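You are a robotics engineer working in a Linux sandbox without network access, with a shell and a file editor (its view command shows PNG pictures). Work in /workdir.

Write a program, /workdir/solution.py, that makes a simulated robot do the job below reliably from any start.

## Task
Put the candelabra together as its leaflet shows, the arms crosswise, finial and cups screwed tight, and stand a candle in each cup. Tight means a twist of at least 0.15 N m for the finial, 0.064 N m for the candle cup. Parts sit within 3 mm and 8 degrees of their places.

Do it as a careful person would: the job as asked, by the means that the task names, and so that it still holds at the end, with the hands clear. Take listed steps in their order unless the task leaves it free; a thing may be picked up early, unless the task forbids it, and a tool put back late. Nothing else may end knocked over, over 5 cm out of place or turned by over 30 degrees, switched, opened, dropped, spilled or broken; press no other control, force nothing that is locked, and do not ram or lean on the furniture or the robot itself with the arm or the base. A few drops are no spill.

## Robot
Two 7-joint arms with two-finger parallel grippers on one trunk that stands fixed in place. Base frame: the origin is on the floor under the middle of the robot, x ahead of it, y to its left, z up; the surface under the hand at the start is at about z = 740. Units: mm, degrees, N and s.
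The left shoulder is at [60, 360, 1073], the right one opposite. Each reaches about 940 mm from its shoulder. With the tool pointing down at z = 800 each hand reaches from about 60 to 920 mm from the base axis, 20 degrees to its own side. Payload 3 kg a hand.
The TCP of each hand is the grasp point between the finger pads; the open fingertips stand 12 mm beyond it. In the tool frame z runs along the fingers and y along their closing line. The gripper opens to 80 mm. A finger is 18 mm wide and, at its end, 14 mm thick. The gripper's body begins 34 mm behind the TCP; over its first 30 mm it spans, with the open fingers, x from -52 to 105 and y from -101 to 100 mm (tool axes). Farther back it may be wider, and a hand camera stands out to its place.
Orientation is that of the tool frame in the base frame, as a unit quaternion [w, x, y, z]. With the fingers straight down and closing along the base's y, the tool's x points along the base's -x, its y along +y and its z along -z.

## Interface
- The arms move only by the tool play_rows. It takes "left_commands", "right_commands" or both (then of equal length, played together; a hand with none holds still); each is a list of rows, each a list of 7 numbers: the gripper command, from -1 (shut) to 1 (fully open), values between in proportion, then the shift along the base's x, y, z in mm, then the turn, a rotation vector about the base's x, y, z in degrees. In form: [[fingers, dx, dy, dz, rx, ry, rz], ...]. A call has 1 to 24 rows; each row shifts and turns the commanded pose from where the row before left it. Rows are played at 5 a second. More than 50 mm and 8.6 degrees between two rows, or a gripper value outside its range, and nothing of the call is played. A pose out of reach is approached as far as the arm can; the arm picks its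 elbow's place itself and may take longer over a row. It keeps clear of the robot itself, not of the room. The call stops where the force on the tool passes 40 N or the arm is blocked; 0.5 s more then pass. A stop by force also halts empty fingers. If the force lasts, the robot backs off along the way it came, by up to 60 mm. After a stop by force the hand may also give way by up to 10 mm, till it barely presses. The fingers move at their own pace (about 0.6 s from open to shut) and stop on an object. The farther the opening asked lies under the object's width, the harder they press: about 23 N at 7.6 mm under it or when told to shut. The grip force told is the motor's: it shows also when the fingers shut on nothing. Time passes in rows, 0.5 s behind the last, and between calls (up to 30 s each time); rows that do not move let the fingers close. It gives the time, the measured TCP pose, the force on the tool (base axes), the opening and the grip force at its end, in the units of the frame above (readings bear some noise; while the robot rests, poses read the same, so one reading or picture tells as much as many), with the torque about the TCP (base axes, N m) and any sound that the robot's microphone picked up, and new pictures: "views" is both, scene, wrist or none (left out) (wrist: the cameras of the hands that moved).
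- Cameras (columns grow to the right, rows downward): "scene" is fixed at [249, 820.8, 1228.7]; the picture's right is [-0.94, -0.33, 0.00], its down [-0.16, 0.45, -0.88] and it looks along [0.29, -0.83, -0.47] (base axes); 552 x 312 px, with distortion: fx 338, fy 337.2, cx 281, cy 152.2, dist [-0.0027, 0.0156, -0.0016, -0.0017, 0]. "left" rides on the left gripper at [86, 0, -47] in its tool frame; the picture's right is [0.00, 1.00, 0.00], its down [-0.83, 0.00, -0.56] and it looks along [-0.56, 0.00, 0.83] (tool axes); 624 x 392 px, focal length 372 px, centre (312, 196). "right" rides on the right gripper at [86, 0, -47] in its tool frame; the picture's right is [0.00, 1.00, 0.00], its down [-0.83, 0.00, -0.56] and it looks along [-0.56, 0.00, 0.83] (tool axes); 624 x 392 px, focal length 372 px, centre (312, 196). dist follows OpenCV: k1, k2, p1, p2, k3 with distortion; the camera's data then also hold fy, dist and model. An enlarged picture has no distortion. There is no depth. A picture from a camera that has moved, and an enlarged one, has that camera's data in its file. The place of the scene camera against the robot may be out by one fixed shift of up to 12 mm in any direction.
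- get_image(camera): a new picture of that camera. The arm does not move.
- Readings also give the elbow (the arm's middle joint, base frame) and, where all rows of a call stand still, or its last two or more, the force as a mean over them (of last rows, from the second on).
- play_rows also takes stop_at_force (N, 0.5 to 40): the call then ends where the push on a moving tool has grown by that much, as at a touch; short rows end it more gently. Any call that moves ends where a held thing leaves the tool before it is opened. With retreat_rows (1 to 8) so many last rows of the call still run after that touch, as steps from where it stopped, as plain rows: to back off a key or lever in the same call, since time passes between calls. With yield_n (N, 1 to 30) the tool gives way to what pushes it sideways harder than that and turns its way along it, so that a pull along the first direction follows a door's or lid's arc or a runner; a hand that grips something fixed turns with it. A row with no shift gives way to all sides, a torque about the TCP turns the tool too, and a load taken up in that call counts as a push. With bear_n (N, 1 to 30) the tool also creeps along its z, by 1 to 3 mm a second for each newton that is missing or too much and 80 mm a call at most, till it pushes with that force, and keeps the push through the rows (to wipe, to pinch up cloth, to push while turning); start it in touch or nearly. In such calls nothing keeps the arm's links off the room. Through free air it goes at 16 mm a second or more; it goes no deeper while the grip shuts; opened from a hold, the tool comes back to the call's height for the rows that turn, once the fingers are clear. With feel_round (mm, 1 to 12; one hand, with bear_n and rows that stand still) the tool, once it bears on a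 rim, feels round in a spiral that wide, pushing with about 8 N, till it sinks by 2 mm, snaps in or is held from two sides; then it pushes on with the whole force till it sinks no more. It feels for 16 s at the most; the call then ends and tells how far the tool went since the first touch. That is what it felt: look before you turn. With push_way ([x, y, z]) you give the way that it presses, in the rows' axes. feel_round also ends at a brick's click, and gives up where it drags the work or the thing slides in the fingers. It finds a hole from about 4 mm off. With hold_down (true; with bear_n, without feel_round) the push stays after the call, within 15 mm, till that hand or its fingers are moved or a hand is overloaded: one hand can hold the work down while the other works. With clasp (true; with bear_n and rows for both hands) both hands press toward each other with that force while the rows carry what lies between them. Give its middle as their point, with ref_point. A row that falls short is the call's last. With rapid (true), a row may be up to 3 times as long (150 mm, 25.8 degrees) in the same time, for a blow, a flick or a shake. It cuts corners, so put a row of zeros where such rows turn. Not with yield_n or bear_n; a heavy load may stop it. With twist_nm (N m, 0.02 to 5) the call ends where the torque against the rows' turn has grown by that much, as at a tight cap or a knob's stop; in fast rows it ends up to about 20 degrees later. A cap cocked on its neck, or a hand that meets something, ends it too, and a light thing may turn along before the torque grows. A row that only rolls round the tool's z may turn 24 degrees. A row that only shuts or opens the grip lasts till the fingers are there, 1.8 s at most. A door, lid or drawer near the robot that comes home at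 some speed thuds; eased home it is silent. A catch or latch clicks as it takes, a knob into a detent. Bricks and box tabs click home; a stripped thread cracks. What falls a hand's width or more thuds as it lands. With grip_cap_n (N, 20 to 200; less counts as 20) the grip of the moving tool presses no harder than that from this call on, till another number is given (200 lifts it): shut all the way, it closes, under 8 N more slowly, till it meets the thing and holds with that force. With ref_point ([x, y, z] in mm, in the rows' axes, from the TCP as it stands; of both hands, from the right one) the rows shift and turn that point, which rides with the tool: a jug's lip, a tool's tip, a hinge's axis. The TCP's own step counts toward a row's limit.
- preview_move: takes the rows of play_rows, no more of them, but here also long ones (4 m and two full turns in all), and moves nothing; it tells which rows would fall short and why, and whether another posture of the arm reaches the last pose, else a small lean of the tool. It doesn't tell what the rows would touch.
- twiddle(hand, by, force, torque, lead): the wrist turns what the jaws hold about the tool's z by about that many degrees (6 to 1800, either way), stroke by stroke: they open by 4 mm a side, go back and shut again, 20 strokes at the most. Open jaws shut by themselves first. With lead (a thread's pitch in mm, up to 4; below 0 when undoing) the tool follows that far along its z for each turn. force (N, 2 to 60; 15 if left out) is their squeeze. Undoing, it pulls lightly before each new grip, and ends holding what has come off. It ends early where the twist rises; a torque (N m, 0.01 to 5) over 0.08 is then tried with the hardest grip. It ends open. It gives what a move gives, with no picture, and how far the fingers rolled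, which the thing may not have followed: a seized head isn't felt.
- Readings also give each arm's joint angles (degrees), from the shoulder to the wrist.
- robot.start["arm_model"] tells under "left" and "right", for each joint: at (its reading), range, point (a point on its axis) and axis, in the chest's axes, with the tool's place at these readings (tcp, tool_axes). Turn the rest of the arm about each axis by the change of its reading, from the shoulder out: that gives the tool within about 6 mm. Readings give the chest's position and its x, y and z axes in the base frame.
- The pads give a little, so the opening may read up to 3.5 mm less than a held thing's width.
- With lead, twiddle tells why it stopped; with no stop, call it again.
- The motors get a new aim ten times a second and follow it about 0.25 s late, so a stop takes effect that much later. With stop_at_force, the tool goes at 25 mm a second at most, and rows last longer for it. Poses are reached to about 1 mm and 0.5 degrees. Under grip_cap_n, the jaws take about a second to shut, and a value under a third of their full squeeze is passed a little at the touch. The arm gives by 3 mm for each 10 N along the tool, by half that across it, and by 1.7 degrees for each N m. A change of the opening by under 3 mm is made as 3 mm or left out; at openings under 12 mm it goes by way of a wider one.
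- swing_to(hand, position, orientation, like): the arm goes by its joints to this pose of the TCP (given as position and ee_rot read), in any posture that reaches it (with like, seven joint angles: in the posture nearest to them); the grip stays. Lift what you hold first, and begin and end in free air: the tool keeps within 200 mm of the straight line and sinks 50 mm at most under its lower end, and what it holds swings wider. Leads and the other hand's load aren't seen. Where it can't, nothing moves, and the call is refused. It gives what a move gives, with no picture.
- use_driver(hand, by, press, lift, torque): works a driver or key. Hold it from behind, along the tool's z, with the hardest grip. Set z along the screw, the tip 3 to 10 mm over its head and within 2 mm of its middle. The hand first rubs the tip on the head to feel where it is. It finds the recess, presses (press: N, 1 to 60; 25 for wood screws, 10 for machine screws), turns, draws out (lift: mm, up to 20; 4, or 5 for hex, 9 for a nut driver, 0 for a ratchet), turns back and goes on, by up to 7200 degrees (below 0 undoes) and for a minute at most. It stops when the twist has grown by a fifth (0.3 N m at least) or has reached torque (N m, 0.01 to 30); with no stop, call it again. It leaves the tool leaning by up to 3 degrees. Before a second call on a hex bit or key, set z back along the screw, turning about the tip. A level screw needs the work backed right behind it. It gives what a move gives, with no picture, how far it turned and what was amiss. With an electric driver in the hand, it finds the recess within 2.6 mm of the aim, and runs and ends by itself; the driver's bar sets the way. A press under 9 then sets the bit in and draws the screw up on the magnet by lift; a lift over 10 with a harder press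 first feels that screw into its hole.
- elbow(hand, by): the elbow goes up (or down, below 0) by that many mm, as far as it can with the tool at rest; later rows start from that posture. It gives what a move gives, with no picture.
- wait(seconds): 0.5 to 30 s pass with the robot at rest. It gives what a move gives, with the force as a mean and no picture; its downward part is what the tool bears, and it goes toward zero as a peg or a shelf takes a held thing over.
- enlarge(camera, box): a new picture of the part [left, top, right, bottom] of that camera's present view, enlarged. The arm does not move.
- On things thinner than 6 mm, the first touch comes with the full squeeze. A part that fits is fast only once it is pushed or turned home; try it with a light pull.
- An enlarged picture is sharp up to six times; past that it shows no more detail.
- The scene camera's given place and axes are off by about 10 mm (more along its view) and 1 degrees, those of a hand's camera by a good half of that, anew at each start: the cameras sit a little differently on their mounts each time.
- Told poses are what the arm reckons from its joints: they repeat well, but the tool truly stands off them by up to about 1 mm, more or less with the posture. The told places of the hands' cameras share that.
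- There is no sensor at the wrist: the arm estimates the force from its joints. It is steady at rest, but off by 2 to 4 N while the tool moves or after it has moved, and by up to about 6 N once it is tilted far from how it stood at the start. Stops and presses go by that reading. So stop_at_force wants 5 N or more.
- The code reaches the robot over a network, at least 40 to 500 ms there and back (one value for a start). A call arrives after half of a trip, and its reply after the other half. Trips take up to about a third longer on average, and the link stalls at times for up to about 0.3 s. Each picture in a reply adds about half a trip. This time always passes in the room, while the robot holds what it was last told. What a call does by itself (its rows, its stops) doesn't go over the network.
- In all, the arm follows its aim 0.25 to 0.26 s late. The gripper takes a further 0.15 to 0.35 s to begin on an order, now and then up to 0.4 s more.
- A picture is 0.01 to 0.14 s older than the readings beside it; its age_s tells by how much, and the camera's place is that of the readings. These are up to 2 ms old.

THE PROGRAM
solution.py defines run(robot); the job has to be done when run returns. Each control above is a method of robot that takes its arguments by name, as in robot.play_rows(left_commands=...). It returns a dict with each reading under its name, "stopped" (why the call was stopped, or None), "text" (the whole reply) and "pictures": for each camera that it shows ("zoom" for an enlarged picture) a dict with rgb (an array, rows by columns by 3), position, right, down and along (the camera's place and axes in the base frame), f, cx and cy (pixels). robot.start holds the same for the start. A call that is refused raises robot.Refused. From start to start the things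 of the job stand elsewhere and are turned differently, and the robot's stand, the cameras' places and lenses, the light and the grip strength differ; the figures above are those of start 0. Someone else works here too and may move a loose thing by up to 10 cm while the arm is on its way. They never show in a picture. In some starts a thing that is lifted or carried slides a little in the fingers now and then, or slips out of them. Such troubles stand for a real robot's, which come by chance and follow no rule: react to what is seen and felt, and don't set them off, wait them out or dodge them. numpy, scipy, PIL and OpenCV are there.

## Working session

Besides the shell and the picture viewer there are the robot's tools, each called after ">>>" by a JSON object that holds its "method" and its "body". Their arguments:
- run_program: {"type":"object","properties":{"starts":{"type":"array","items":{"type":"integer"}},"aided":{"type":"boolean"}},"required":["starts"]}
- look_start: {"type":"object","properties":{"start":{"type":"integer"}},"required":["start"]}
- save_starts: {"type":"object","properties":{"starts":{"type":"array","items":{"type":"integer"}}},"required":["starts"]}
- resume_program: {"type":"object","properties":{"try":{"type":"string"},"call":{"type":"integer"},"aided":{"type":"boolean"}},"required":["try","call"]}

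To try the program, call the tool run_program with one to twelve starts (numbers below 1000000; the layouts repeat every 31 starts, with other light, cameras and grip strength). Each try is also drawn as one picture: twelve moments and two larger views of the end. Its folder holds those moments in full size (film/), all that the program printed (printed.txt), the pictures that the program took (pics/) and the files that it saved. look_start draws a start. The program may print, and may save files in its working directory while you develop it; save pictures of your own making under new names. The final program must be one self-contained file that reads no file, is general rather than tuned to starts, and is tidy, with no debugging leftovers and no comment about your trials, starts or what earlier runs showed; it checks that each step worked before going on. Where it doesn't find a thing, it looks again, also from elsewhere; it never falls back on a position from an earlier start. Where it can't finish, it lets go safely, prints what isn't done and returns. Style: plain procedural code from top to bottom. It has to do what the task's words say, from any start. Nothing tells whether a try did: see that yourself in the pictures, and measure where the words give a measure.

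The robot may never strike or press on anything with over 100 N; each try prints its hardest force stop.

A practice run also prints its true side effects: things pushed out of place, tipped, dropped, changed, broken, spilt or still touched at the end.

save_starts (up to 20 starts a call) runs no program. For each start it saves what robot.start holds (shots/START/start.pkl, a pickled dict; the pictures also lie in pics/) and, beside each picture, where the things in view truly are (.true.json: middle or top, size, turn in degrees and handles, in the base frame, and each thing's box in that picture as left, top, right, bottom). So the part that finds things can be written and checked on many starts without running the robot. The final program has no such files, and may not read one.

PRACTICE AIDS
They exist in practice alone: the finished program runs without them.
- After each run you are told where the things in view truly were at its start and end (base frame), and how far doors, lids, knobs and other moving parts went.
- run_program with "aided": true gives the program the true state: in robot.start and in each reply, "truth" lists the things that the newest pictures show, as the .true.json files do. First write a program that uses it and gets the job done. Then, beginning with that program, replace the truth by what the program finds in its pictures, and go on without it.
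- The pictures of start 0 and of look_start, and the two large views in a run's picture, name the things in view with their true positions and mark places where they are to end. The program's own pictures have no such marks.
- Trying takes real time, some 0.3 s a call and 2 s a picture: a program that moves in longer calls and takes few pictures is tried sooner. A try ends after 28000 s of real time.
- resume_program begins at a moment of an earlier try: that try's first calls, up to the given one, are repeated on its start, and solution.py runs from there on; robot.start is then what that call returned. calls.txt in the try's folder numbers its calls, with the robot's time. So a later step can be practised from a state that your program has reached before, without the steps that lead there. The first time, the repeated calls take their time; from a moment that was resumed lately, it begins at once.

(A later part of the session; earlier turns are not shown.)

```bash
cd /workdir && sed -n 1000,1500p solution.py
```

```text
    if goal is not PARK[hand] and not parked(OTHER[hand]):
        travel(OTHER[hand], PARK[OTHER[hand]], None if OTHER[hand] in state["held"] else 80)
    opening = state["opening"][hand] if opening is None else opening
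    width, start = max(opening, reading(hand, "grip_width")), state["aim"][hand]
    for stops in ([start, goal], [start, PARK[hand], goal]):
        paths = [route(hand, a, b, width, held_load(hand)) for a, b in zip(stops, stops[1:])]
        if all(paths):
            state["opening"][hand] = opening
            raise_elbow(hand)
            for path in paths:
                follow(hand, path)
            return
    raise Setback(f"the {hand} hand finds no free way")


def parked(hand):
    return np.allclose(state["aim"][hand], PARK[hand], atol=5)


def lifted_clear(hand, pose, opening, margin=15.0):
    """The tool pose, raised as far as it takes to stand free."""
    height = lowest_heights(hand, pose[None], opening, held_load(hand), obstacles(), margin)[0]
    return shifted(pose, UP * max(height - pose[2, 3], 0))


# ---------------------------------------------------------------- choosing grasps and places

# For each kind: the width that the fingers take, and the TCP's height on its axis when it is
# taken from above and when it is taken at a slant or lying.
GRASP = {"post": (10, 115, 115), "bell cover": (27, 39, 35), "long arm": (28, 14, 14), "bead": (38, 25, 20),
         "short arm": (28, 14, 14), "collar": (31, 13.5, 13.5), "finial": (26.6, 32, 28.5), "cup": (44, 35, 29),
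         "candle": (36, 37, 31)}
SEAT = {"bell cover": 20, "long arm": 56, "bead": 70, "short arm": 106, "collar": 120, "finial": 132}
CUP_FLOOR = 17.0
HOVER = 60.0
PITCHES = (0, 15, 30, 38, 45, -15, -30, -38, -45, -52, -60)


def things_of(kind):
    return [thing for thing in state["things"] if thing["kind"] == kind]


def loose_things():
    return [thing for thing in state["things"] if not thing["fixed"]]


def post_place(kind):
    """A part's pose on the post; the short arm lies across the long one."""
    return make_pose(UP * SEAT[kind], turn(UP * 90 * (kind == "short arm")))


def cup_place(arm, end):
    return make_pose([end * SPAN[arm], 0, DISH_TOP])


def finished(site):
    """The whole candelabra on a foot that stands at site, in the order of building."""
    parts = [("foot", site), ("post", site)]
    parts += [(kind, site @ post_place(kind)) for kind in SEAT]
    cups = [pose @ cup_place(kind, end) for kind, pose in parts if kind in SPAN for end in (1, -1)]
    parts += [("cup", pose) for pose in cups] + [("candle", shifted(pose, UP * CUP_FLOOR)) for pose in cups]
    return [{"kind": kind, "pose": pose} for kind, pose in parts]


def footprint(kind, pose):
    """Centres of discs that cover a thing from above, and their radius."""
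    if kind in SPAN:
        return apply(pose, block(np.linspace(-1, 1, 5) * SPAN[kind], (0,), (0,))), 22.0
    return middle(kind, pose)[None], RADIUS["foot" if kind == "post" else kind] + 8.0 * (tilt(pose) > 45)


def in_the_way(site):
    """The loose things that would be hard to take once the parts before them stand at site."""
    prisms, crowding = [], []
    for part in finished(site):
        prisms += prisms_of(part["kind"], part["pose"])
        for thing in things_of(part["kind"]):
            centres, radius = footprint(thing["kind"], thing["pose"])
            gaps = side_gaps(centres, np.array(prisms)) - radius
            tall = np.array(prisms)[:, 6] > TABLE + 45
            if part["kind"] in SEAT:
                tall[-len(SHAPE[part["kind"]]):] = False
            middle_gap = gaps[len(gaps) // 2, tall].min(initial=99)
            if not thing["fixed"] and (gaps[:, :1].min() < 12 or gaps[:, tall].min(initial=99) < 12 or middle_gap < 55):
                crowding += [] if among(thing, crowding) else [thing]
    return crowding


def screened(site, far):
    """How many of the far things, each given with its grasps, would be out of reach behind what is built at site."""
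    parts, count = finished(site), 0
    for kind, grasps in far:
        before = parts[:max(i for i, part in enumerate(parts) if part["kind"] == kind)]
        prisms = np.array([row for part in before for row in prisms_of(part["kind"], part["pose"])])
        count += not any(clearance(hand, [pose], opening, prisms)[0] > 11 for hand, pose, opening in grasps)
    return count


def choose_site():
    """Where the foot is to stand: in reach of both hands, with as little shifting of things as may be."""
    post = things_of("post")[0]["pose"]
    far = [(thing["kind"], good_grasps(thing, PITCHES, without=things_of("post"))) for thing in loose_things()
           if not good_grasps(thing, (0,), without=state["things"])]
    here = make_pose(post[:3, 3], turn(UP * wrap(heading(post[:3, 0]), 90)))
    leaflet = np.reshape([prisms_of("leaflet", thing["pose"]) for thing in things_of("leaflet")], (-1, 7))
    choices = []
    for site in [here] + [make_pose([x, y, TABLE]) for x in range(490, 641, 30) for y in range(-120, 121, 30)]:
        studs = np.array([part["pose"][:3, 3] for part in finished(site) if part["kind"] == "cup"])
        tools = np.array([make_pose(stud + UP * rise, tool_axes(0)) for stud in studs for rise in (35, 130)])
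        handy = max(strain(hand, tools).max() for hand in HANDS) < 0.4 and abs(site[1, 3]) < 130
        if handy and side_gaps(studs, leaflet).min(initial=999) > 90 and on_table(site[:3, 3], 80):
            distance = np.linalg.norm(site[:3, 3] - post[:3, 3])
            moves = 1.5 * (site is not here) + len(in_the_way(site)) + 4 * screened(site, far)
            choices.append((moves + distance / 400, site))
    return min(choices, key=lambda choice: choice[0], default=(0, here))[1]


def grasp_poses(thing, pitches, spacing):
    """Tool poses that take the thing by its sides, each with a measure of how awkward it is."""
    kind, pose = thing["kind"], thing["pose"]
    upright, lying = tilt(pose) < 20, 20 <= tilt(pose) < 160
    if kind in SPAN:
        yaws = [(heading(pose[:3, 0]) + flip + skew, abs(skew) / 3) for flip in (0, 180) for skew in (-14, 0, 14)]
    elif kind == "post":
        yaws = [(heading(pose[:3, 0]) + flip, 0) for flip in range(0, 360, 90)]
    elif lying:
        yaws = [(heading(pose[:3, 2]) + flip, 0) for flip in (0, 180)]
    else:
        yaws = [(yaw, 0) for yaw in range(0, 360, spacing)]
    result = []
    for pitch in pitches:
        height = GRASP[kind][1 if upright and pitch == 0 else 2] if upright or lying else HEIGHT[kind] / 2
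        point = apply(pose, UP * height)
        point[2] = max(point[2], TABLE + 1.5 + 12 * np.cos(np.radians(pitch)) + 9 * np.sin(np.radians(abs(pitch))))
        result += [(make_pose(point, tool_axes(yaw, pitch)), cost + abs(pitch) / 5) for yaw, cost in yaws]
        if upright and kind in ("cup", "candle") and abs(pitch) == 45:
            point, short = apply(pose, UP * GRASP[kind][1]), 9.5 * np.sign(pitch)
            result += [(make_pose(point - short * way(yaw), tool_axes(yaw, pitch)), 25) for yaw, _ in yaws]
    return result


def alike(pose, other, mm=4.0):
    return np.linalg.norm(pose[:3, 3] - other[:3, 3]) < mm and np.abs(pose[:3, :3] - other[:3, :3]).max() < 0.2


def has_failed(grasp):
    return any(alike(grasp, failed) for failed in state["failed"])


def good_grasps(thing, pitches, hands=HANDS, without=(), spacing=10):
    """The grasps that are in reach and clear, the best first, as (hand, tool pose, opening)."""
    prisms, ranked = obstacles(without), []
    if thing["kind"] == "bell cover" and tilt(thing["pose"]) > 20:
        tighter = np.subtract(prisms_of("bell cover", thing["pose"]), [0, 0, 0, 4, 4, 0, 0])
        prisms = np.vstack([obstacles([thing, *without]), tighter])
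    poses, costs = map(np.array, zip(*grasp_poses(thing, pitches, spacing)))
    for hand in hands:
        present = tool_angles(hand, state["aim"][hand])[0]
        efforts = np.maximum(strain(hand, poses), strain(hand, np.array([backed(pose, HOVER) for pose in poses])))
        for pose, cost, effort in zip(poses, costs, efforts):
            if effort > 1 or has_failed(pose):
                continue
            cost += 4 * effort + abs(tool_angles(hand, pose)[0] - present) / 120
            cost += np.linalg.norm(pose[:3, 3] - state["aim"][hand][:3, 3]) / 400 - SIDE[hand] * pose[1, 3] / 200
            for spare in (24, 12):
                opening = GRASP[thing["kind"]][0] + spare
                clear = clearance(hand, [pose, backed(pose, 25), backed(pose, HOVER)], opening, prisms).min()
                if clear > 3:
                    ranked.append((cost - clear, hand, pose, opening))
                if clear > 6:
                    break
    return [entry[1:] for entry in sorted(ranked, key=lambda entry: entry[0])]


def righting(thing, grasp):
    """The turn that stands a thing up in this grasp, or lays it down if it is on its head."""
    axis = thing["pose"][:3, 2]
    if tilt(thing["pose"]) > 160:
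        return turn(90 * unit(np.cross(grasp[:3, 2], -UP)))
    lean = SAFE_LEAN.get(thing["kind"], 0) * (tilt(thing["pose"]) > 45)
    return turn(unit(np.cross(axis, UP)) * (tilt(thing["pose"]) - lean))


def set_down_pose(hand, thing, grasp, opening, rotation, site):
    """The best pose for the thing on the table, turned by rotation and about the vertical, or None.

    The foot goes to the site; anything else goes where it is easy to take while the site is built on.
    """
    kind, grip = thing["kind"], inverse(grasp) @ thing["pose"]
    start = middle(kind, thing["pose"])
    if kind == "post":
        prisms, spots = obstacles([thing]), site[None, :3, 3]
        yaws = heading(site[:3, 0]) - heading(thing["pose"][:3, 0]) + np.arange(0, 360, 90)
    else:
        prisms, spots = obstacles([thing], finished(site)), block(range(380, 821, 20), range(-480, 481, 20), (0,))
        spots, yaws = spots[[on_table(spot, 70) for spot in spots]], range(0, 360, 30)
    tall = prisms[:, 6] > TABLE + 52
    over_table = clearance(hand, [grasp], opening, prisms[:0])[0]
    least = np.clip(over_table - 0.5, 2.5, 7) if np.allclose(rotation, np.eye(3), atol=0.02) else 7
    choices = []
    for yaw in yaws:
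        axes = turn(UP * yaw) @ rotation @ thing["pose"][:3, :3]
        poses = np.repeat(grounded(kind, make_pose(-axes[:, 2] * HEIGHT[kind] / 2, axes))[None], len(spots), 0)
        centres, radius = footprint(kind, poses[0])
        poses[:, :2, 3] += spots[:, :2]
        tools = poses @ inverse(grip)
        gaps = side_gaps(centres + spots[:, None], prisms).min(1) - radius
        room = np.minimum(np.min(gaps - 35 * tall, 1), 35)
        if tilt(poses[0]) > 45:
            height, next_axes = 17, tool_axes(heading(axes[:, 2]) + 180, 30)
        else:
            height, next_axes = GRASP[kind][1], tool_axes(tool_yaw(tools[0]))
        nexts = np.array([make_pose([*spot[:2], TABLE + height], next_axes) for spot in spots])
        raised = tools + make_pose(UP * 70) - np.eye(4)
        effort = np.max([strain(hand, group) for group in (tools, raised, nexts)], 0)
        distance = np.linalg.norm((spots - start)[:, :2], axis=1)
        cost = 4 * effort - room / 3 + distance / 60 + abs(wrap(yaw)) / 90 + 20 * (spots[:, 0] > 720)
        inside = np.min(centres[:, 0]) + spots[:, 0] > state["table"]["front"] + 40
        usable = (effort < 0.9) & ((kind == "post") | (room > 10) & inside)
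        for other, pose in state["awkward"]:
            if other == kind != "post" and angle_between(pose[:3, 2], axes[:, 2]) < 20:
                usable &= np.linalg.norm((spots - middle(kind, pose))[:, :2], axis=1) > 35
        choices += zip(cost[usable], poses[usable], tools[usable], nexts[usable])
    for _, pose, tool, following in sorted(choices, key=lambda choice: choice[0])[:600]:
        checked = np.array([tool, backed(tool, HOVER), following, backed(following, HOVER)])
        if strain(hand, checked).max() < 1 and clearance(hand, checked, opening, prisms).min() > least:
            if (route(hand, shifted(grasp, UP * 30), shifted(tool, UP * 62), opening, (kind, grip))
                    and accessible(hand, tool, opening) and accessible(hand, following, opening)):
                return pose
    return None


def plan_shift(thing, site, thorough):
    """How to bring a thing to a better place, upright if one move can do it: (hand, grasp, opening, pose)."""
    grasps = good_grasps(thing, range(-60, 46, 3), spacing=3)[:40] if thorough else good_grasps(thing, PITCHES)
    for stand_up in (True, False):
        for hand, grasp, opening in grasps:
            rotation = righting(thing, grasp) if stand_up else np.eye(3)
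            helps = not stand_up or (rotation @ thing["pose"][:3, 2])[2] > -0.9
            if helps and (rotation @ grasp[:3, 2])[2] < -0.45 and accessible(hand, grasp, opening):
                pose = set_down_pose(hand, thing, grasp, opening, rotation, site)
                if pose is not None:
                    return hand, grasp, opening, pose
    return None


def drag_grasps(thing):
    """Ways to hold an arm by a stud, or a toppled part however it lies, as (tool pose, width)."""
    kind, pose = thing["kind"], thing["pose"]
    if kind in SPAN:
        studs = apply(pose, block((-SPAN[kind], SPAN[kind]), (0,), (28.5,)))
        return [(make_pose(stud, tool_axes(yaw)), 6.0) for stud in studs for yaw in range(0, 360, 15)]
    point, grasps = middle(kind, pose), []
    point[2] = max(point[2], TABLE + 17)
    pitches = (0, 45, -30, -45, -60) if tilt(pose) > 20 else ()
    for axes in (tool_axes(yaw, pitch) for pitch in pitches for yaw in range(0, 360, 15)):
        across = (apply(pose, CORNERS[kind]) - point) @ axes[:, 1]
        grasps.append((make_pose(point + axes[:, 1] * (across.min() + across.max()) / 2, axes), np.ptp(across)))
    return grasps


def plan_drag(thing):
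    """How to slide a thing to where it can be taken: (hand, grasp, width, step), or None."""
    kind, pose = thing["kind"], thing["pose"]
    prisms = obstacles([thing])
    low = obstacles([thing] + [part for part in state["things"] if part.get("on") and part["kind"] != "foot"])

    def awkwardness(hand, grasp, width, steps):
        poses = np.array([backed(shifted(grasp, step), back) for step in steps for back in (0, HOVER)])
        effort = strain(hand, poses).max()
        clear = clearance(hand, poses, width + 12, prisms).min() if effort < 1 else 0
        skew = 0 if kind in SPAN else abs(wrap(tool_yaw(grasp) - heading(pose[:3, 2]), 90))
        return 4 * effort - clear + skew / 10 + (1 + grasp[2, 2]) * 10 if clear > 5 else np.inf

    grasps = [(hand, grasp, width) for grasp, width in drag_grasps(thing) for hand in HANDS
              if not has_failed(grasp) and awkwardness(hand, grasp, width, [0]) < np.inf]
    centres, radius = footprint(kind, pose)
    for step in (length * way(angle) for length in (35, 60, 100, 150) for angle in range(0, 360, 30) if grasps):
        swept = centres + step * np.linspace(0.5, 1, 4)[:, None, None]
        thing["pose"] = shifted(pose, step)
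        helps = (side_gaps(swept, low).min() > radius and on_table(swept[-1].mean(0), 40)
                 and good_grasps(thing, (0,) if kind not in SPAN else (0, 30, -30)))
        thing["pose"] = pose
        costs = [awkwardness(*grasp, [0, step / 2, step]) for grasp in grasps] if helps else [np.inf]
        if min(costs) < np.inf:
            return *grasps[np.argmin(costs)], step
    return None


# ---------------------------------------------------------------- keeping track of things

def riders(thing):
    """All that sits on a thing, directly or not."""
    return [rider for other in state["things"] if other.get("on") is thing for rider in (other, *riders(other))]


def update(thing, pose):
    """Notes a thing's new pose; what sits on it goes along."""
    change = pose @ inverse(thing["pose"])
    for other in (thing, *riders(thing)):
        moved = change @ other["pose"]
        other["pose"] = make_pose(moved[:3, 3], Rotation.from_matrix(moved[:3, :3]).as_matrix())


def forget(thing):
    state["things"] = [other for other in state["things"] if not among(other, (thing, *riders(thing)))]


def lose(thing):
    """Notes that a thing has to be looked for."""
    if thing["kind"] == "post":
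        thing["lost"] = True
    elif not thing["fixed"]:
        forget(thing)


def distrust(thing, mm, degrees):
    """Notes that a thing isn't as the pictures seemed to show, so that it isn't believed near that pose again."""
    state["mirages"].append((thing["kind"], thing["pose"], mm, degrees))
    lose(thing)


def best_fit(views, thing, guesses, slack, reaches=(6, 20), least=None):
    """The best fit of a thing with the brass on it, from the guesses; None if the pictures don't bear it out."""
    group = [thing] + [rider for rider in riders(thing) if rider["kind"] not in MATERIAL]
    extra = [apply(inverse(thing["pose"]) @ rider["pose"], piece)
             for rider in group[1:] for piece in SHAPE[rider["kind"]]]
    views = [masked(view, *group) for view in views]
    least, best = least or least_support(thing["kind"]), (None, 0.0)
    for reach, guess in ((reach, guess) for reach in reaches for guess in guesses):
        pose, support, _ = fit(views, thing["kind"], guess, slack, reach, extra)
        if support > max(least, best[1] + 0.03):
            best = pose, support
    return best[0]


def confirm(views, thing, slack, least=None):
    """Fits a thing anew where it should be. Tells whether it is there."""
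    pose = best_fit(views, thing, [thing["pose"]], slack, least=least)
    if pose is not None:
        update(thing, pose)
    return pose is not None


def confirm_stack(views):
    """Fits the post with all that is on it, and each arm within its play. A single view tells little of depth."""
    post = things_of("post")[0]
    arms = [rider for rider in riders(post) if rider["kind"] in SPAN]
    for arm in arms if len(views) > 1 else ():
        confirm(views, arm, [0, 0, 0, 0, 0, 3], 0.7)
    for slack, least in ((0.15, 0.6), (5.0, 0.35))[len(views) > 1:]:
        if confirm(views, post, [slack, slack, None, 0, 0, 8 * (len(arms) == 2)], least):
            break
    else:
        lose(post)
        raise Setback("the foot is not where it was")
    for arm in arms:
        confirm(views, arm, [0, 0, 0, 0, 0, 3], 0.45)
    if arms:
        confirm(views, post, [slack, slack, None, 0, 0, 0], 0.35)


def confirm_grip(view, thing):
    """Fits how the held thing lies between the fingers. Returns how far it has slid, or None if the view doesn't tell.

    A candle's faint edges are trusted only to tell how far it has slid down.
    """
    seen = things_of("foot")[0] if thing["kind"] == "post" else thing
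    tool = make_pose(0, turn(-UP * tool_yaw(view["tool"])) @ view["tool"][:3, :3])
    views, start = [dict(masked(view, seen), tool=tool)], tool @ thing["grip"]
    along, spin = (2, 3) if thing["kind"] in SPAN else (0.15, 0)
    slid = [fit(views, seen["kind"], shifted(start, -UP * drop), [along, 0.15, 5, 0, 0, spin], 6)[:2]
            for drop in range(0, 21, 5)]
    pose, support = max(slid, key=lambda result: result[1] - 0.01 * abs(result[0][2, 3] - start[2, 3]))
    turned, better, _ = fit(views, seen["kind"], pose, [5, 5, 5, 6, 6, spin], 20)
    if better > support + 0.2 and thing["kind"] != "candle":
        pose, support = turned, better
    if support < 0.4:
        return None
    thing["grip"] = inverse(tool) @ pose
    return np.linalg.norm(pose[:3, 3] - start[:3, 3])


def confirm_wick(view, thing):
    """Tells whether a candle's end that faces the camera has a wick if it should, and else turns its pose round."""
    camera = inverse(thing["pose"]) @ camera_pose(view)
    top = camera[2, 3] > HEIGHT["candle"] / 2
    across = np.linspace(-3.5, 3.5, 29)[:, None, None] * unit(np.cross(UP, camera[:3, 3]))
    along = UP * (np.linspace(2.5, 6.5, 12)[:, None] * (1 if top else -1) + HEIGHT["candle"] * top)
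    profile = np.log(sample(view["rgb"], project(view, camera, across + along)).mean(1) + 10)
    ridge = np.abs(profile[4:-4] - (profile[:-8] + profile[8:]) / 2).max()
    if (ridge > 0.04) != top:
        thing["pose"] = thing["pose"] @ make_pose(UP * HEIGHT["candle"], turn([180, 0, 0]))
    return (ridge > 0.04) == top


def missing():
    counts = {kind: COUNT[kind] - sum(not thing.get("doubtful") for thing in things_of(kind)) for kind in COUNT}
    return {kind: count for kind, count in counts.items() if count > 0}


def find_post(views):
    """Finds the foot, and from there the post with whatever is on it, however it is turned."""
    if not things_of("post"):
        post = {"kind": "post", "pose": things_of("foot")[0]["pose"], "fixed": True}
        things_of("foot")[0].update(on=post, fixed=True)
        state["things"].append(post)
    post = things_of("post")[0]
    known, spots = state["things"], [post["pose"][:3, 3]]
    if post.get("lost"):
        state["things"] = [thing for thing in known if not among(thing, (post, *riders(post)))]
        bare = [masked(view) for view in views]
        state["things"] = known
        fits = [fit(bare, kind, pose, table_slack(kind, pose), 14)
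                for view in bare for kind, pose in plain_guesses(view, "foot", False)]
        spots += [pose[:3, 3] for pose, _, _ in sorted(fits, key=lambda result: -result[1] * result[2])[:3]]
    guesses = [make_pose(spot, turn(UP * yaw) @ post["pose"][:3, :3]) for spot in spots
               for yaw in sorted(range(-90, 90, 15) if len(riders(post)) > 2 else range(-45, 45, 15), key=abs)]
    views = [view for view in views if any(in_sight(view, "post", make_pose(spot)) for spot in spots)]
    pose = best_fit(views, post, guesses, [3, 3, None, 0, 0, 15], (6, 16)) if views else None
    if pose is not None:
        update(post, pose)
    post["lost"] = pose is None and post.get("lost", False)


# Where the left hand looks over the table from, as (x, y, yaw, pitch); the right hand mirrors it.
SURVEY = [(440, 420, 0, -15), (620, 340, 0, 0), (640, 90, 0, 0), (620, 220, -90, 0), (440, 90, 0, -12),
          (450, 300, -90, 0)]
SECOND_SURVEY = [(560, 330, 25, 0), (680, 400, -35, 0), (560, 120, 45, 0), (450, 200, 50, 0), (470, 20, -130, 0)]


def survey_views(stations):
    views = []
    for hand in HANDS:
        for x, y, yaw, pitch in stations:
            goal = make_pose([x, y * SIDE[hand], 1080], tool_axes(yaw * SIDE[hand], pitch))
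            if "table" in state:
                travel(hand, goal)
            else:
                sweep(hand, goal)
            views.append(look(hand))
        sweep(hand, PARK[hand])
    return views


def survey():
    """Finds the table, the leaflet and the parts, and with their help how the cameras sit."""
    for hand in HANDS:
        sweep(hand, shifted(state["aim"][hand], UP * (1080 - state["aim"][hand][2, 3])))
        sweep(hand, make_pose(PARK[hand][:3, 3], tool_axes(0)))
    views = survey_views(SURVEY)
    for reach in (14, 4):
        state["things"] = []
        find_room(views)
        state["things"] += search(views, COUNT, False)
        if loose_things():
            calibrate(views, loose_things(), reach)
            state["doubt"] = 1.5
    if missing():
        views += survey_views(SECOND_SURVEY)
        state["things"] += search(views, missing(), True)
    if not things_of("foot"):
        raise Setback("the foot is not found")
    find_post(views)


def find_missing(views, least):
    """Looks for the parts that are not accounted for, however they lie."""
    if things_of("post")[0].get("lost"):
        find_post(views)
    found = search(views, missing(), True, least) if missing() else []
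    state["things"] += [dict(thing, toppled=tilt(thing["pose"]) > 20) for thing in found]
    for thing in state["things"]:
        if thing.get("doubtful") and len(things_of(thing["kind"])) > COUNT[thing["kind"]]:
            forget(thing)


def review(views, least):
    """Checks the things that the views show, and looks for those that are not where they were."""
    for thing in loose_things():
        seen = [masked(view, thing) for view in views if in_sight(view, thing["kind"], thing["pose"])]
        held = among(thing, state["held"].values())
        if seen and not held and agreement(seen, thing["kind"], thing["pose"], 4)[0] < -0.1:
            forget(thing)
    find_missing(views, least)


def look_near(hand):
    """Looks over the table round the hand."""
    centre = np.clip(state["aim"][hand][:3, 3], [460, -420, 1020], [640, 420, 1020])
    views = []
    for back, yaw in ((50, 0), (0, -70 * SIDE[hand])):
        goal = make_pose(centre - back * way(0), tool_axes(yaw))
        if strain(hand, goal[None])[0] < 1:
            travel(hand, goal)
            views.append(look(hand))
    review(views, 0.2)


def look_everywhere():
    """Looks over the whole table till every part is accounted for."""
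```

```bash
cd /workdir && sed -n 1500,2001p solution.py
```

```text
    """Looks over the whole table till every part is accounted for."""
    views = []
    for stations in (SURVEY, SECOND_SURVEY):
        if missing() or things_of("post")[0].get("lost"):
            views += survey_views(stations)
            review(views, 0.2)
    if missing():
        state["mirages"].clear()
        find_missing(views, 0.08)


def find_again(hand, thing):
    """Looks for a thing that may have tipped or rolled when it was let go."""
    lose(thing)
    look_near(hand)
    look_everywhere()


def align_cameras():
    """Turns each hand on the spot above the post, which shows just where its axis runs in its camera."""
    post = things_of("post")[0]
    views = []
    for hand in HANDS:
        for yaw in (50, -10, -70, -130):
            travel(hand, make_pose(post["pose"][:3, 3] + UP * 200, tool_axes(yaw * SIDE[hand])), 80)
            views.append(look(hand))
        if not confirm(views[-4:], post, [5, 5, None, 0, 0, 15], 0.35):
            lose(post)
            raise Setback("the foot is not where it was")
        calibrate(views[-4:], [post], 4, 0.3, 0.001)
    post["pose"] = make_pose(post["pose"][:3, 3], turn(UP * wrap(heading(post["pose"][:3, 0]), 90)))
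    things_of("foot")[0]["pose"] = post["pose"]


# ---------------------------------------------------------------- taking and setting down

def approach(hand, grasp, opening):
    """Takes the open hand to the start of a grasp. Returns the views of the thing on the way.

    The camera of a hand that slants forward looks too flatly to tell depth, so it first looks from higher up.
    """
    yaw, pitch, _ = tool_angles(hand, grasp)
    lookout = lifted_clear(hand, make_pose(backed(grasp, 130)[:3, 3], tool_axes(yaw, pitch / 3)), opening)
    lookouts = [lookout] if pitch > 20 and strain(hand, lookout[None])[0] < 1 else []
    views = []
    for pose in lookouts + [backed(grasp, HOVER)]:
        travel(hand, pose, opening)
        views.append(look(hand))
    return views


def take(hand, thing, grasp, opening, least, most):
    """Shuts the fingers on a thing on the table, after a close look at it. Returns the tool's pose.

    The fingers are to stop between least and most. A grasp that fails by itself isn't tried again.
    """
    kind, before, planned = thing["kind"], thing["pose"], grasp
    state["failed"].append(planned)
    views = approach(hand, grasp, opening)
    state["failed"].pop()
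    slack = table_slack(kind, before)
    if not (confirm(views, thing, [1, 1] + slack[2:], 0.7) or confirm(views, thing, slack)):
        distrust(thing, 10, 25)
        find_missing(views, 0.2)
        raise Setback(f"the {kind} is not where it was seen")
    if kind == "candle" and thing.get("toppled") and not confirm_wick(views[0], thing):
        raise Setback("the candle's wick is at its other end")
    grasp = thing["pose"] @ inverse(before) @ grasp
    if not alike(grasp, planned, 6):
        raise Setback(f"the {kind} has moved")
    state["failed"].append(planned)
    settle(hand, backed(grasp, HOVER - 10))
    if feel(hand, (HOVER - 10) * grasp[:3, 2], 4) > 2.5:
        raise Setback(f"the hand met something on its way to the {kind}")
    tool = measured(hand)
    felt = set_fingers(hand, 0)
    if not least < felt < most:
        raise Setback(f"the fingers missed the {kind}")
    state["failed"].pop()
    return tool


def pick(hand, thing, grasp, opening):
    """Takes a thing from the table and lifts it a little. The fingers centre it, and square up an arm."""
    width = GRASP[thing["kind"]][0]
    tool = take(hand, thing, grasp, opening, width - 5.5, width + 2.5)
    if thing["kind"] in SPAN:
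        skew = wrap(tool_yaw(tool) - heading(thing["pose"][:3, 0]), 180)
        update(thing, thing["pose"] @ make_pose(0, turn(UP * skew)))
    grip = inverse(tool) @ thing["pose"]
    along = grip[:3, 2] @ -grip[:3, 3]
    thing["grip"] = shifted(grip, [0, -(grip[1, 3] + along * grip[1, 2]), 0])
    state["held"][hand] = thing
    glide(hand, shifted(state["aim"][hand], UP * 30), 10)


def let_go(hand, opening):
    """Opens the fingers and draws the hand back along them."""
    state["held"].pop(hand, None)
    set_fingers(hand, opening)
    glide(hand, backed(state["aim"][hand], HOVER), 15)


def set_down(hand, thing, pose, opening):
    """Lowers the held thing till it touches the table at that pose, and lets go."""
    travel(hand, shifted(pose @ inverse(thing["grip"]), UP * 62))
    confirm_grip(look(hand), thing)
    glide(hand, shifted(pose @ inverse(thing["grip"]), UP * 60))
    left = feel(hand, -UP * 48, 5)
    left = left + 12 if left > 2.5 else feel(hand, -UP * 15, 1.5, 6) - 3
    if left > 16:
        raise Setback(f"something is in the way of the {thing['kind']}")
    update(thing, settled(thing["kind"], shifted(pose, (measured(hand) @ thing["grip"] - pose)[:3, 3])))
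    let_go(hand, opening)
    if angle_between(pose[:3, 2], thing["pose"][:3, 2]) > 10:
        find_again(hand, thing)


def make_room(thing, site):
    """Slides a thing that the hand can't get at into the open, or else takes a neighbour away."""
    plan = plan_drag(thing)
    if plan is not None:
        hand, grasp, width, step = plan
        take(hand, thing, grasp, width + 12, width / 4 - 1, width + 6)
        update(thing, shifted(thing["pose"], step * (1 - feel(hand, step, 4, 10) / np.linalg.norm(step))))
        let_go(hand, width + 12)
        find_again(hand, thing)
        return
    if shift(thing, site, True):
        return
    distances = [(np.linalg.norm(other["pose"][:2, 3] - thing["pose"][:2, 3]), other) for other in loose_things()]
    for distance, other in sorted(distances, key=lambda entry: entry[0]):
        if other is not thing and distance < 220 and shift(other, site):
            return
    distrust(thing, 30, 180)
    raise Setback(f"there is no way to take the {thing['kind']}")


def shift(thing, site, thorough=False):
    """Brings a thing to a better place on the table. Tells whether the hand could get at it."""
    state["awkward"].append((thing["kind"], thing["pose"]))
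    plan = plan_shift(thing, site, thorough)
    if plan is not None:
        hand, grasp, opening, pose = plan
        pick(hand, thing, grasp, opening)
        set_down(hand, thing, pose, opening)
    return plan is not None


def fetch(kind, hands):
    """Takes a part of that kind from above, after bringing it in or standing it up if need be."""
    site = things_of("post")[0]["pose"]
    for _ in range(8):
        parts = [thing for thing in things_of(kind) if not thing["fixed"]]
        if not parts:
            raise Setback(f"the {kind} is not found")
        parts.sort(key=lambda thing: np.linalg.norm(thing["pose"][:2, 3] - site[:2, 3]))
        for thing in parts:
            for hand, grasp, opening in good_grasps(thing, (0,), hands) if tilt(thing["pose"]) < 20 else ():
                pick(hand, thing, grasp, opening)
                return hand, thing
        if not any(shift(thing, site) for thing in parts):
            make_room(parts[0], site)
    raise Setback(f"the {kind} can't be taken from above")


# ---------------------------------------------------------------- putting parts on

# For each threaded part: how high it rests on its stud before it is turned, the twist (N m) that
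# ends the turning, the twist that is then felt with shut fingers, and the push down meanwhile.
THREAD = {"finial": (6.0, 0.2, 0.27, 2.5), "cup": (3.0, 0.14, 0.2, 0.0)}
PITCH = 1.0
PROBES = sorted(((1.3 * (i + j / 2), 1.126 * j) for i in range(-2, 3) for j in range(-2, 3) if abs(i + j) < 3),
                key=lambda probe: np.hypot(probe[0], 1.2 * probe[1]))


def turning_room(hand, kind, target, without):
    """The widest range of yaws, as (highest, lowest), through which the open hand can turn over a part."""
    point = apply(target, UP * GRASP[kind][1])
    about = heading(point - SHOULDER[hand]) + WRIST_MIDDLE[hand]
    yaws = about + np.arange(-155.0, 156.0, 5)
    poses = np.array([make_pose(point, tool_axes(yaw)) for yaw in yaws])
    free = strain(hand, poses) < 0.9
    if kind != "finial":
        free &= clearance(hand, poses, GRASP[kind][0] + 21, obstacles(without)) > 5
    labels, count = ndimage.label(free)
    if not count:
        return 0.0, 0.0
    widest = yaws[labels == np.argmax(np.bincount(labels)[1:]) + 1]
    return widest[-1], widest[0]


def placing_poses(hand, kind, grip, target):
    """The tool poses in reach that hold a part at the target, the handiest first."""
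    yaws = (0, 180) if kind in SPAN else range(0, 360, 10)
    poses = np.array([target @ make_pose(0, turn(UP * yaw)) @ inverse(grip) for yaw in yaws])
    angles = np.array([tool_angles(hand, pose)[0] for pose in poses])
    effort = np.maximum(strain(hand, poses), strain(hand, np.array([shifted(pose, UP * 100) for pose in poses])))
    cost = 8 * effort + np.abs(angles - tool_angles(hand, state["aim"][hand])[0]) / 90
    if kind in ("cup", "candle"):
        inward = heading(things_of("post")[0]["pose"][:3, 3] - target[:3, 3])
        cost += np.abs(wrap(angles - inward)) / 20 - clearance(hand, poses, GRASP[kind][0] + 14, obstacles())
    return [poses[i] for i in np.argsort(cost) if effort[i] < 1.1]


def able_hands(kind, target):
    """The hands that can put a part on at the target, and turn it there if it has a thread."""
    grip = inverse(make_pose(UP * GRASP[kind][1], tool_axes(0)))
    hands = [hand for hand in HANDS if placing_poses(hand, kind, grip, target)
             and (kind not in THREAD or np.subtract(*turning_room(hand, kind, target, ())) >= 35)]
    if not hands:
        raise Setback(f"the place of the {kind} is out of reach")
    return hands


def aim_at(hand, thing, base, offset, entry):
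    """Looks at the base and the held thing from two sides. Returns the tool pose that seats the thing."""
    poses = placing_poses(hand, thing["kind"], thing["grip"], base["pose"] @ offset)
    if not poses:
        raise Setback(f"the place of the {thing['kind']} is out of reach")
    tool, views = poses[0], []
    spin = heading((inverse(base["pose"] @ offset) @ tool @ thing["grip"])[:3, 0])
    sides = [lifted_clear(hand, shifted(tool, UP * (entry + 35) + 65 * side * tool[:3, 1]), reading(hand, "grip_width"))
             for side in (1, -1)]
    for pose in sorted(sides, key=lambda pose: np.linalg.norm(pose[:3, 3] - state["aim"][hand][:3, 3])):
        travel(hand, pose if strain(hand, pose[None])[0] < 1.1 else shifted(tool, UP * (entry + 70)))
        views.append(look(hand))
    slid = confirm_grip(views[1], thing)
    slid = confirm_grip(views[0], thing) if slid is None else slid
    if (slid is None or slid > 8) and thing.get("regrips", 0) < 2:
        thing["regrips"] = thing.get("regrips", 0) + 1
        raise Setback(f"the {thing['kind']} has slid in the fingers")
    confirm_stack(views)
    if base["kind"] != "post":
        confirm(views, base, [0.5, 0.5, 0, 0, 0, 1.0 * (base["kind"] in SPAN)])
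    return base["pose"] @ offset @ make_pose(0, turn(UP * spin)) @ inverse(thing["grip"])


def put_on(hand, thing, base, offset):
    """Lowers the held thing over its post or stud, or into its cup, feeling for the way in."""
    kind = thing["kind"]
    entry = HEIGHT[base["kind"]] - offset[2, 3]
    seated = aim_at(hand, thing, base, offset, entry)
    travel(hand, shifted(seated, UP * (entry + 22)))
    thing.update(pose=base["pose"] @ offset, on=base, place=offset, fixed=True)
    lowest, enough = (THREAD[kind][0] - 1 if kind in THREAD else -1.0), 3.0
    if base["kind"] == "post":
        lowest = max(lowest, base["pose"][2, 3] + HEIGHT["post"] - 31 - seated[2, 3])
    if kind == "candle":
        enough = entry - 6
    above = entry + 16
    glide(hand, shifted(seated, UP * above))
    for count, probe in enumerate(PROBES):
        settle(hand, shifted(seated, seated[:3, :2] @ probe + UP * above))
        left = feel(hand, UP * (lowest - above), 1.2 if kind in ("cup", "candle") else 2.0, 6)
        if left > enough and count % 6 == 0:
            depth = thing["grip"][2, 3]
            confirm_grip(look(hand), thing)
            left -= thing["grip"][2, 3] - depth
            lowest += thing["grip"][2, 3] - depth
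        if left <= enough:
            return
        above = measured(hand)[2, 3] - seated[2, 3] + 4
        glide(hand, shifted(state["aim"][hand], UP * 4), 5)
    feel(hand, UP * (entry + 22 - above), 5)
    thing.update(on=None, fixed=False)
    raise Setback(f"the {kind} does not go on")


def feel_tight(hand, kind, yaw):
    """Grips a part hard and turns it on by small steps. Tells whether it has resisted with enough twist."""
    _, _, twist, push = THREAD[kind]
    point = state["aim"][hand][:3, 3]
    glide(hand, make_pose(point, tool_axes(yaw + 4)))
    glide(hand, make_pose(point, tool_axes(yaw)))
    set_fingers(hand, 0)
    point = point - UP * push
    play(hand, [make_pose(point, tool_axes(yaw))] * 2)
    idle = reading(hand, "ft_torque")[2]
    for angle in np.cumsum(np.linspace(1.0, 3.0, 18 if kind == "finial" else 8)):
        play(hand, [make_pose(point, tool_axes(yaw - angle))] * 2)
        if reading(hand, "ft_torque")[2] - idle > twist:
            return True
    set_fingers(hand, GRASP[kind][0] + 12)
    return False


def screw(hand, thing, axis):
    """Turns a part that sits on its stud till it is tight. axis is a point on the stud's axis."""
    kind = thing["kind"]
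    rest, twist = THREAD[kind][:2]
    highest, lowest = turning_room(hand, kind, thing["pose"], (thing,))
    height, turned, stops = thing["pose"][2, 3] + GRASP[kind][1] + rest, thing.get("turned", 0.0), 0
    needed = 360 * rest / PITCH
    while not thing.get("tight"):
        if turned > 1.7 * needed or highest - lowest < 25:
            raise Setback(f"the {kind} does not get tight")
        state["opening"][hand] = GRASP[kind][0] + 12
        glide(hand, make_pose([*axis[:2], height - min(turned, needed) / 360 * PITCH], tool_axes(highest)))
        reply = note(state["robot"].twiddle(hand=hand, by=float(highest - lowest), lead=PITCH, torque=twist))
        state["aim"][hand] = measured(hand)
        thing["turned"] = turned = turned + reply["fingers rolled"]
        stops = stops + 1 if reply["stopped"] else 0
        if reply["stopped"]:
            if "twist" not in reply["stopped"] and "too hard" not in reply["stopped"]:
                raise Setback(f"turning the {kind}: {reply['stopped']}")
            state["opening"][hand] = GRASP[kind][0] + 12
            thing["tight"] = feel_tight(hand, kind, min(highest - 5, (highest + lowest) / 2 + 10)) or stops == 3


def covered(view, thing):
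    """Whether a thing that isn't brass hides the brass that it sits on."""
    points = apply(thing["pose"], ring(7.0, 5.0 if thing["kind"] == "bead" else 28.0))
    return np.mean(brassiness(sample(view["rgb"], project(view, camera_pose(view), points)[None])) > 0.2) < 0.3


def height_over_seat(view, thing):
    """How far above its seat a part sits, or None if the view doesn't show it there."""
    if thing["kind"] in MATERIAL:
        return 0.0 if covered(view, thing) else None
    seat = thing["on"]["pose"] @ thing["place"]
    guesses = [shifted(seat, UP * rise) for rise in range(0, 70 if thing["on"]["kind"] == "post" else 1, 8)]
    pose = best_fit([view], thing, guesses, [0.2, 0.2, 5, 0, 0, 4 * (thing["kind"] in SPAN)], (8,))
    return None if pose is None else pose[2, 3] - seat[2, 3]


def inspect(hand, thing):
    """Looks at a part that was put on, from a second side if need be. Returns its height over its seat."""
    views = []
    for attempt in range(3):
        if attempt or np.linalg.norm(state["aim"][hand][:2, 3] - thing["pose"][:2, 3]) > 10:
            yaw = heading(thing["pose"][:3, 3] - SHOULDER[hand]) + WRIST_MIDDLE[hand] + 70 * (attempt - 1)
            travel(hand, lifted_clear(hand, make_pose(thing["pose"][:3, 3] + UP * 120, tool_axes(yaw)), 60), 60)
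        views.append(look(hand))
        base, thing["on"] = thing["on"], None
        try:
            confirm_stack(views)
        finally:
            thing.update(on=base, pose=base["pose"] @ thing["place"])
        rise = height_over_seat(views[-1], thing)
        if rise is not None and rise < 2.5 + (thing["kind"] in THREAD and not thing.get("tight")) * 7:
            break
    thing["doubtful"] = rise is None
    if rise is None:
        raise Setback(f"the {thing['kind']} is not in its place")
    return rise


def mount(kind, base, offset):
    """Puts a part of that kind in its place on the base, and checks it. Returns the part."""
    target = base["pose"] @ offset
    thing = next((part for part in things_of(kind)
                  if part.get("on") is base and np.allclose(part["place"], offset)), None)
    if thing is not None and thing.get("done"):
        return thing
    hands = able_hands(kind, target) if thing is None else [min(HANDS, key=lambda hand: -SIDE[hand] * target[1, 3])]
    if thing is None:
        hand, thing = fetch(kind, hands)
        put_on(hand, thing, base, offset)
        axis = (measured(hand) @ thing["grip"])[:3, 3]
        state["held"].pop(hand)
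        set_fingers(hand, GRASP[kind][0] + 12)
    else:
        hand = hands[0]
        inspect(hand, thing)
        axis = thing["pose"][:3, 3]
        if kind in THREAD and not thing.get("tight"):
            rooms = {hand: turning_room(hand, kind, thing["pose"], (thing,)) for hand in HANDS}
            hand = max(HANDS, key=lambda hand: np.subtract(*rooms[hand]))
            grasp = make_pose(axis + UP * (GRASP[kind][1] + THREAD[kind][0]), tool_axes(np.mean(rooms[hand])))
            travel(hand, backed(grasp, HOVER), GRASP[kind][0] + 14)
            if feel(hand, -UP * HOVER, 4) > 2.5:
                raise Setback(f"the hand met something on its way to the {kind}")
    if kind in THREAD and not thing.get("tight"):
        screw(hand, thing, axis)
    let_go(hand, GRASP[kind][0] + 12)
    if inspect(hand, thing) > 2.5:
        raise Setback(f"the {kind} sits too high")
    thing["done"] = True
    return thing


# ---------------------------------------------------------------- the job

def free_hand(hand):
    """Gets a hand out of wherever it is: it keeps hold of a loose part and lets go of anything else."""
    thing = state["held"].get(hand)
    loose = thing is not None and (thing["kind"] == "post" or not thing["fixed"])
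    if loose and abs(reading(hand, "grip_width") - GRASP[thing["kind"]][0]) < 7:
        feel(hand, UP * 30, 5, 15)
        return
    if thing is not None:
        state["held"].pop(hand)
        lose(thing)
    if state["opening"][hand] == 0:
        set_fingers(hand, min(reading(hand, "grip_width") + 14, 80))
    if state["aim"][hand][2, 3] < (1000 if state["aim"][hand][2, 2] < -0.99 else TABLE + 50):
        feel(hand, -HOVER * state["aim"][hand][:3, 2], 5, 15)


def put_aside(hand):
    """Sets what the hand holds down on a free spot."""
    thing = state["held"][hand]
    site = choose_site() if thing["kind"] == "post" else things_of("post")[0]["pose"]
    grasp, opening = state["aim"][hand], GRASP[thing["kind"]][0] + 20
    update(thing, grasp @ thing["grip"])
    if tilt(thing["pose"]) > 20 and thing["kind"] in TILTS and (righting(thing, grasp) @ grasp[:3, 2])[2] > -0.45:
        rotation = turn(unit(np.cross(thing["pose"][:3, 2], UP)) * (tilt(thing["pose"]) - 90))
    else:
        rotation = righting(thing, grasp)
    pose = set_down_pose(hand, thing, grasp, opening, rotation, site)
    if pose is None:
        raise Setback(f"there is no free spot for the {thing['kind']}")
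    set_down(hand, thing, pose, opening)


def recover():
    """After a setback: frees the hands, looks where things are now, and sets down what is held."""
    busy = [hand for hand in HANDS if not parked(hand)]
    for hand in busy:
        free_hand(hand)
    if things_of("post"):
        look_near(busy[0] if busy else HANDS[0])
        for hand in list(state["held"]):
            put_aside(hand)
        look_everywhere()


def persist(step, *arguments):
    """Does a step, looking again and trying anew after each setback."""
    for attempt in range(10):
        try:
            if attempt:
                recover()
            return step(*arguments)
        except (Setback, state["robot"].Refused) as setback:
            print(f"setback: {setback}")
            last = str(setback)
    raise Setback(last)


def begin():
    """Stands the foot where both hands can work on it, and puts the first part on."""
    post = things_of("post")[0]
    if len(riders(post)) == 1:
        site = choose_site()
        for _ in range(20):
            due = in_the_way(site) + [post] * int(np.linalg.norm(site[:2, 3] - post["pose"][:2, 3]) > 15)
            if not due:
                break
            if not shift(due[0], site):
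                make_room(due[0], site)
        align_cameras()
    mount("bell cover", post, post_place("bell cover"))


def build():
    persist(begin)
    post = things_of("post")[0]
    for kind in SEAT:
        persist(mount, kind, post, post_place(kind))
    cups = []
    for kind in SPAN:
        for end in (1, -1):
            cups.append(persist(mount, "cup", things_of(kind)[0], cup_place(kind, end)))
    for cup in cups:
        persist(mount, "candle", cup, make_pose(UP * CUP_FLOOR))


def undone():
    """The parts that are not known to be in place."""
    counts = {kind: count - sum(thing.get("done", False) for thing in things_of(kind)) for kind, count in COUNT.items()}
    return ", ".join(f"{count} x {kind}" for kind, count in counts.items() if count and kind != "foot")


def retire(hand):
    """Sets down what the hand still holds, and takes it clear of the table."""
    try:
        if not parked(hand):
            free_hand(hand)
        if hand in state["held"]:
            put_aside(hand)
        travel(hand, PARK[hand], 80)
    except (Setback, state["robot"].Refused) as setback:
        print(f"the {hand} hand has stopped: {setback}")


def run(robot):
    state.clear()
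    state.update(robot=robot, reply=robot.start, model=robot.start["arm_model"], things=[], held={}, gain={}, doubt=9.0,
                 mount={}, failed=[], awkward=[], mirages=[], opening={hand: 80 for hand in HANDS})
    state["aim"] = {hand: measured(hand) for hand in HANDS}
    for hand in HANDS:
        make_view(hand, robot.start["pictures"][hand])
    try:
        persist(survey)
        build()
        print("the candelabra is complete")
    except Setback as setback:
        print(f"not finished, as {setback}; not in place: {undone()}")
    for hand in HANDS if things_of("post") else ():
        retire(hand)
```

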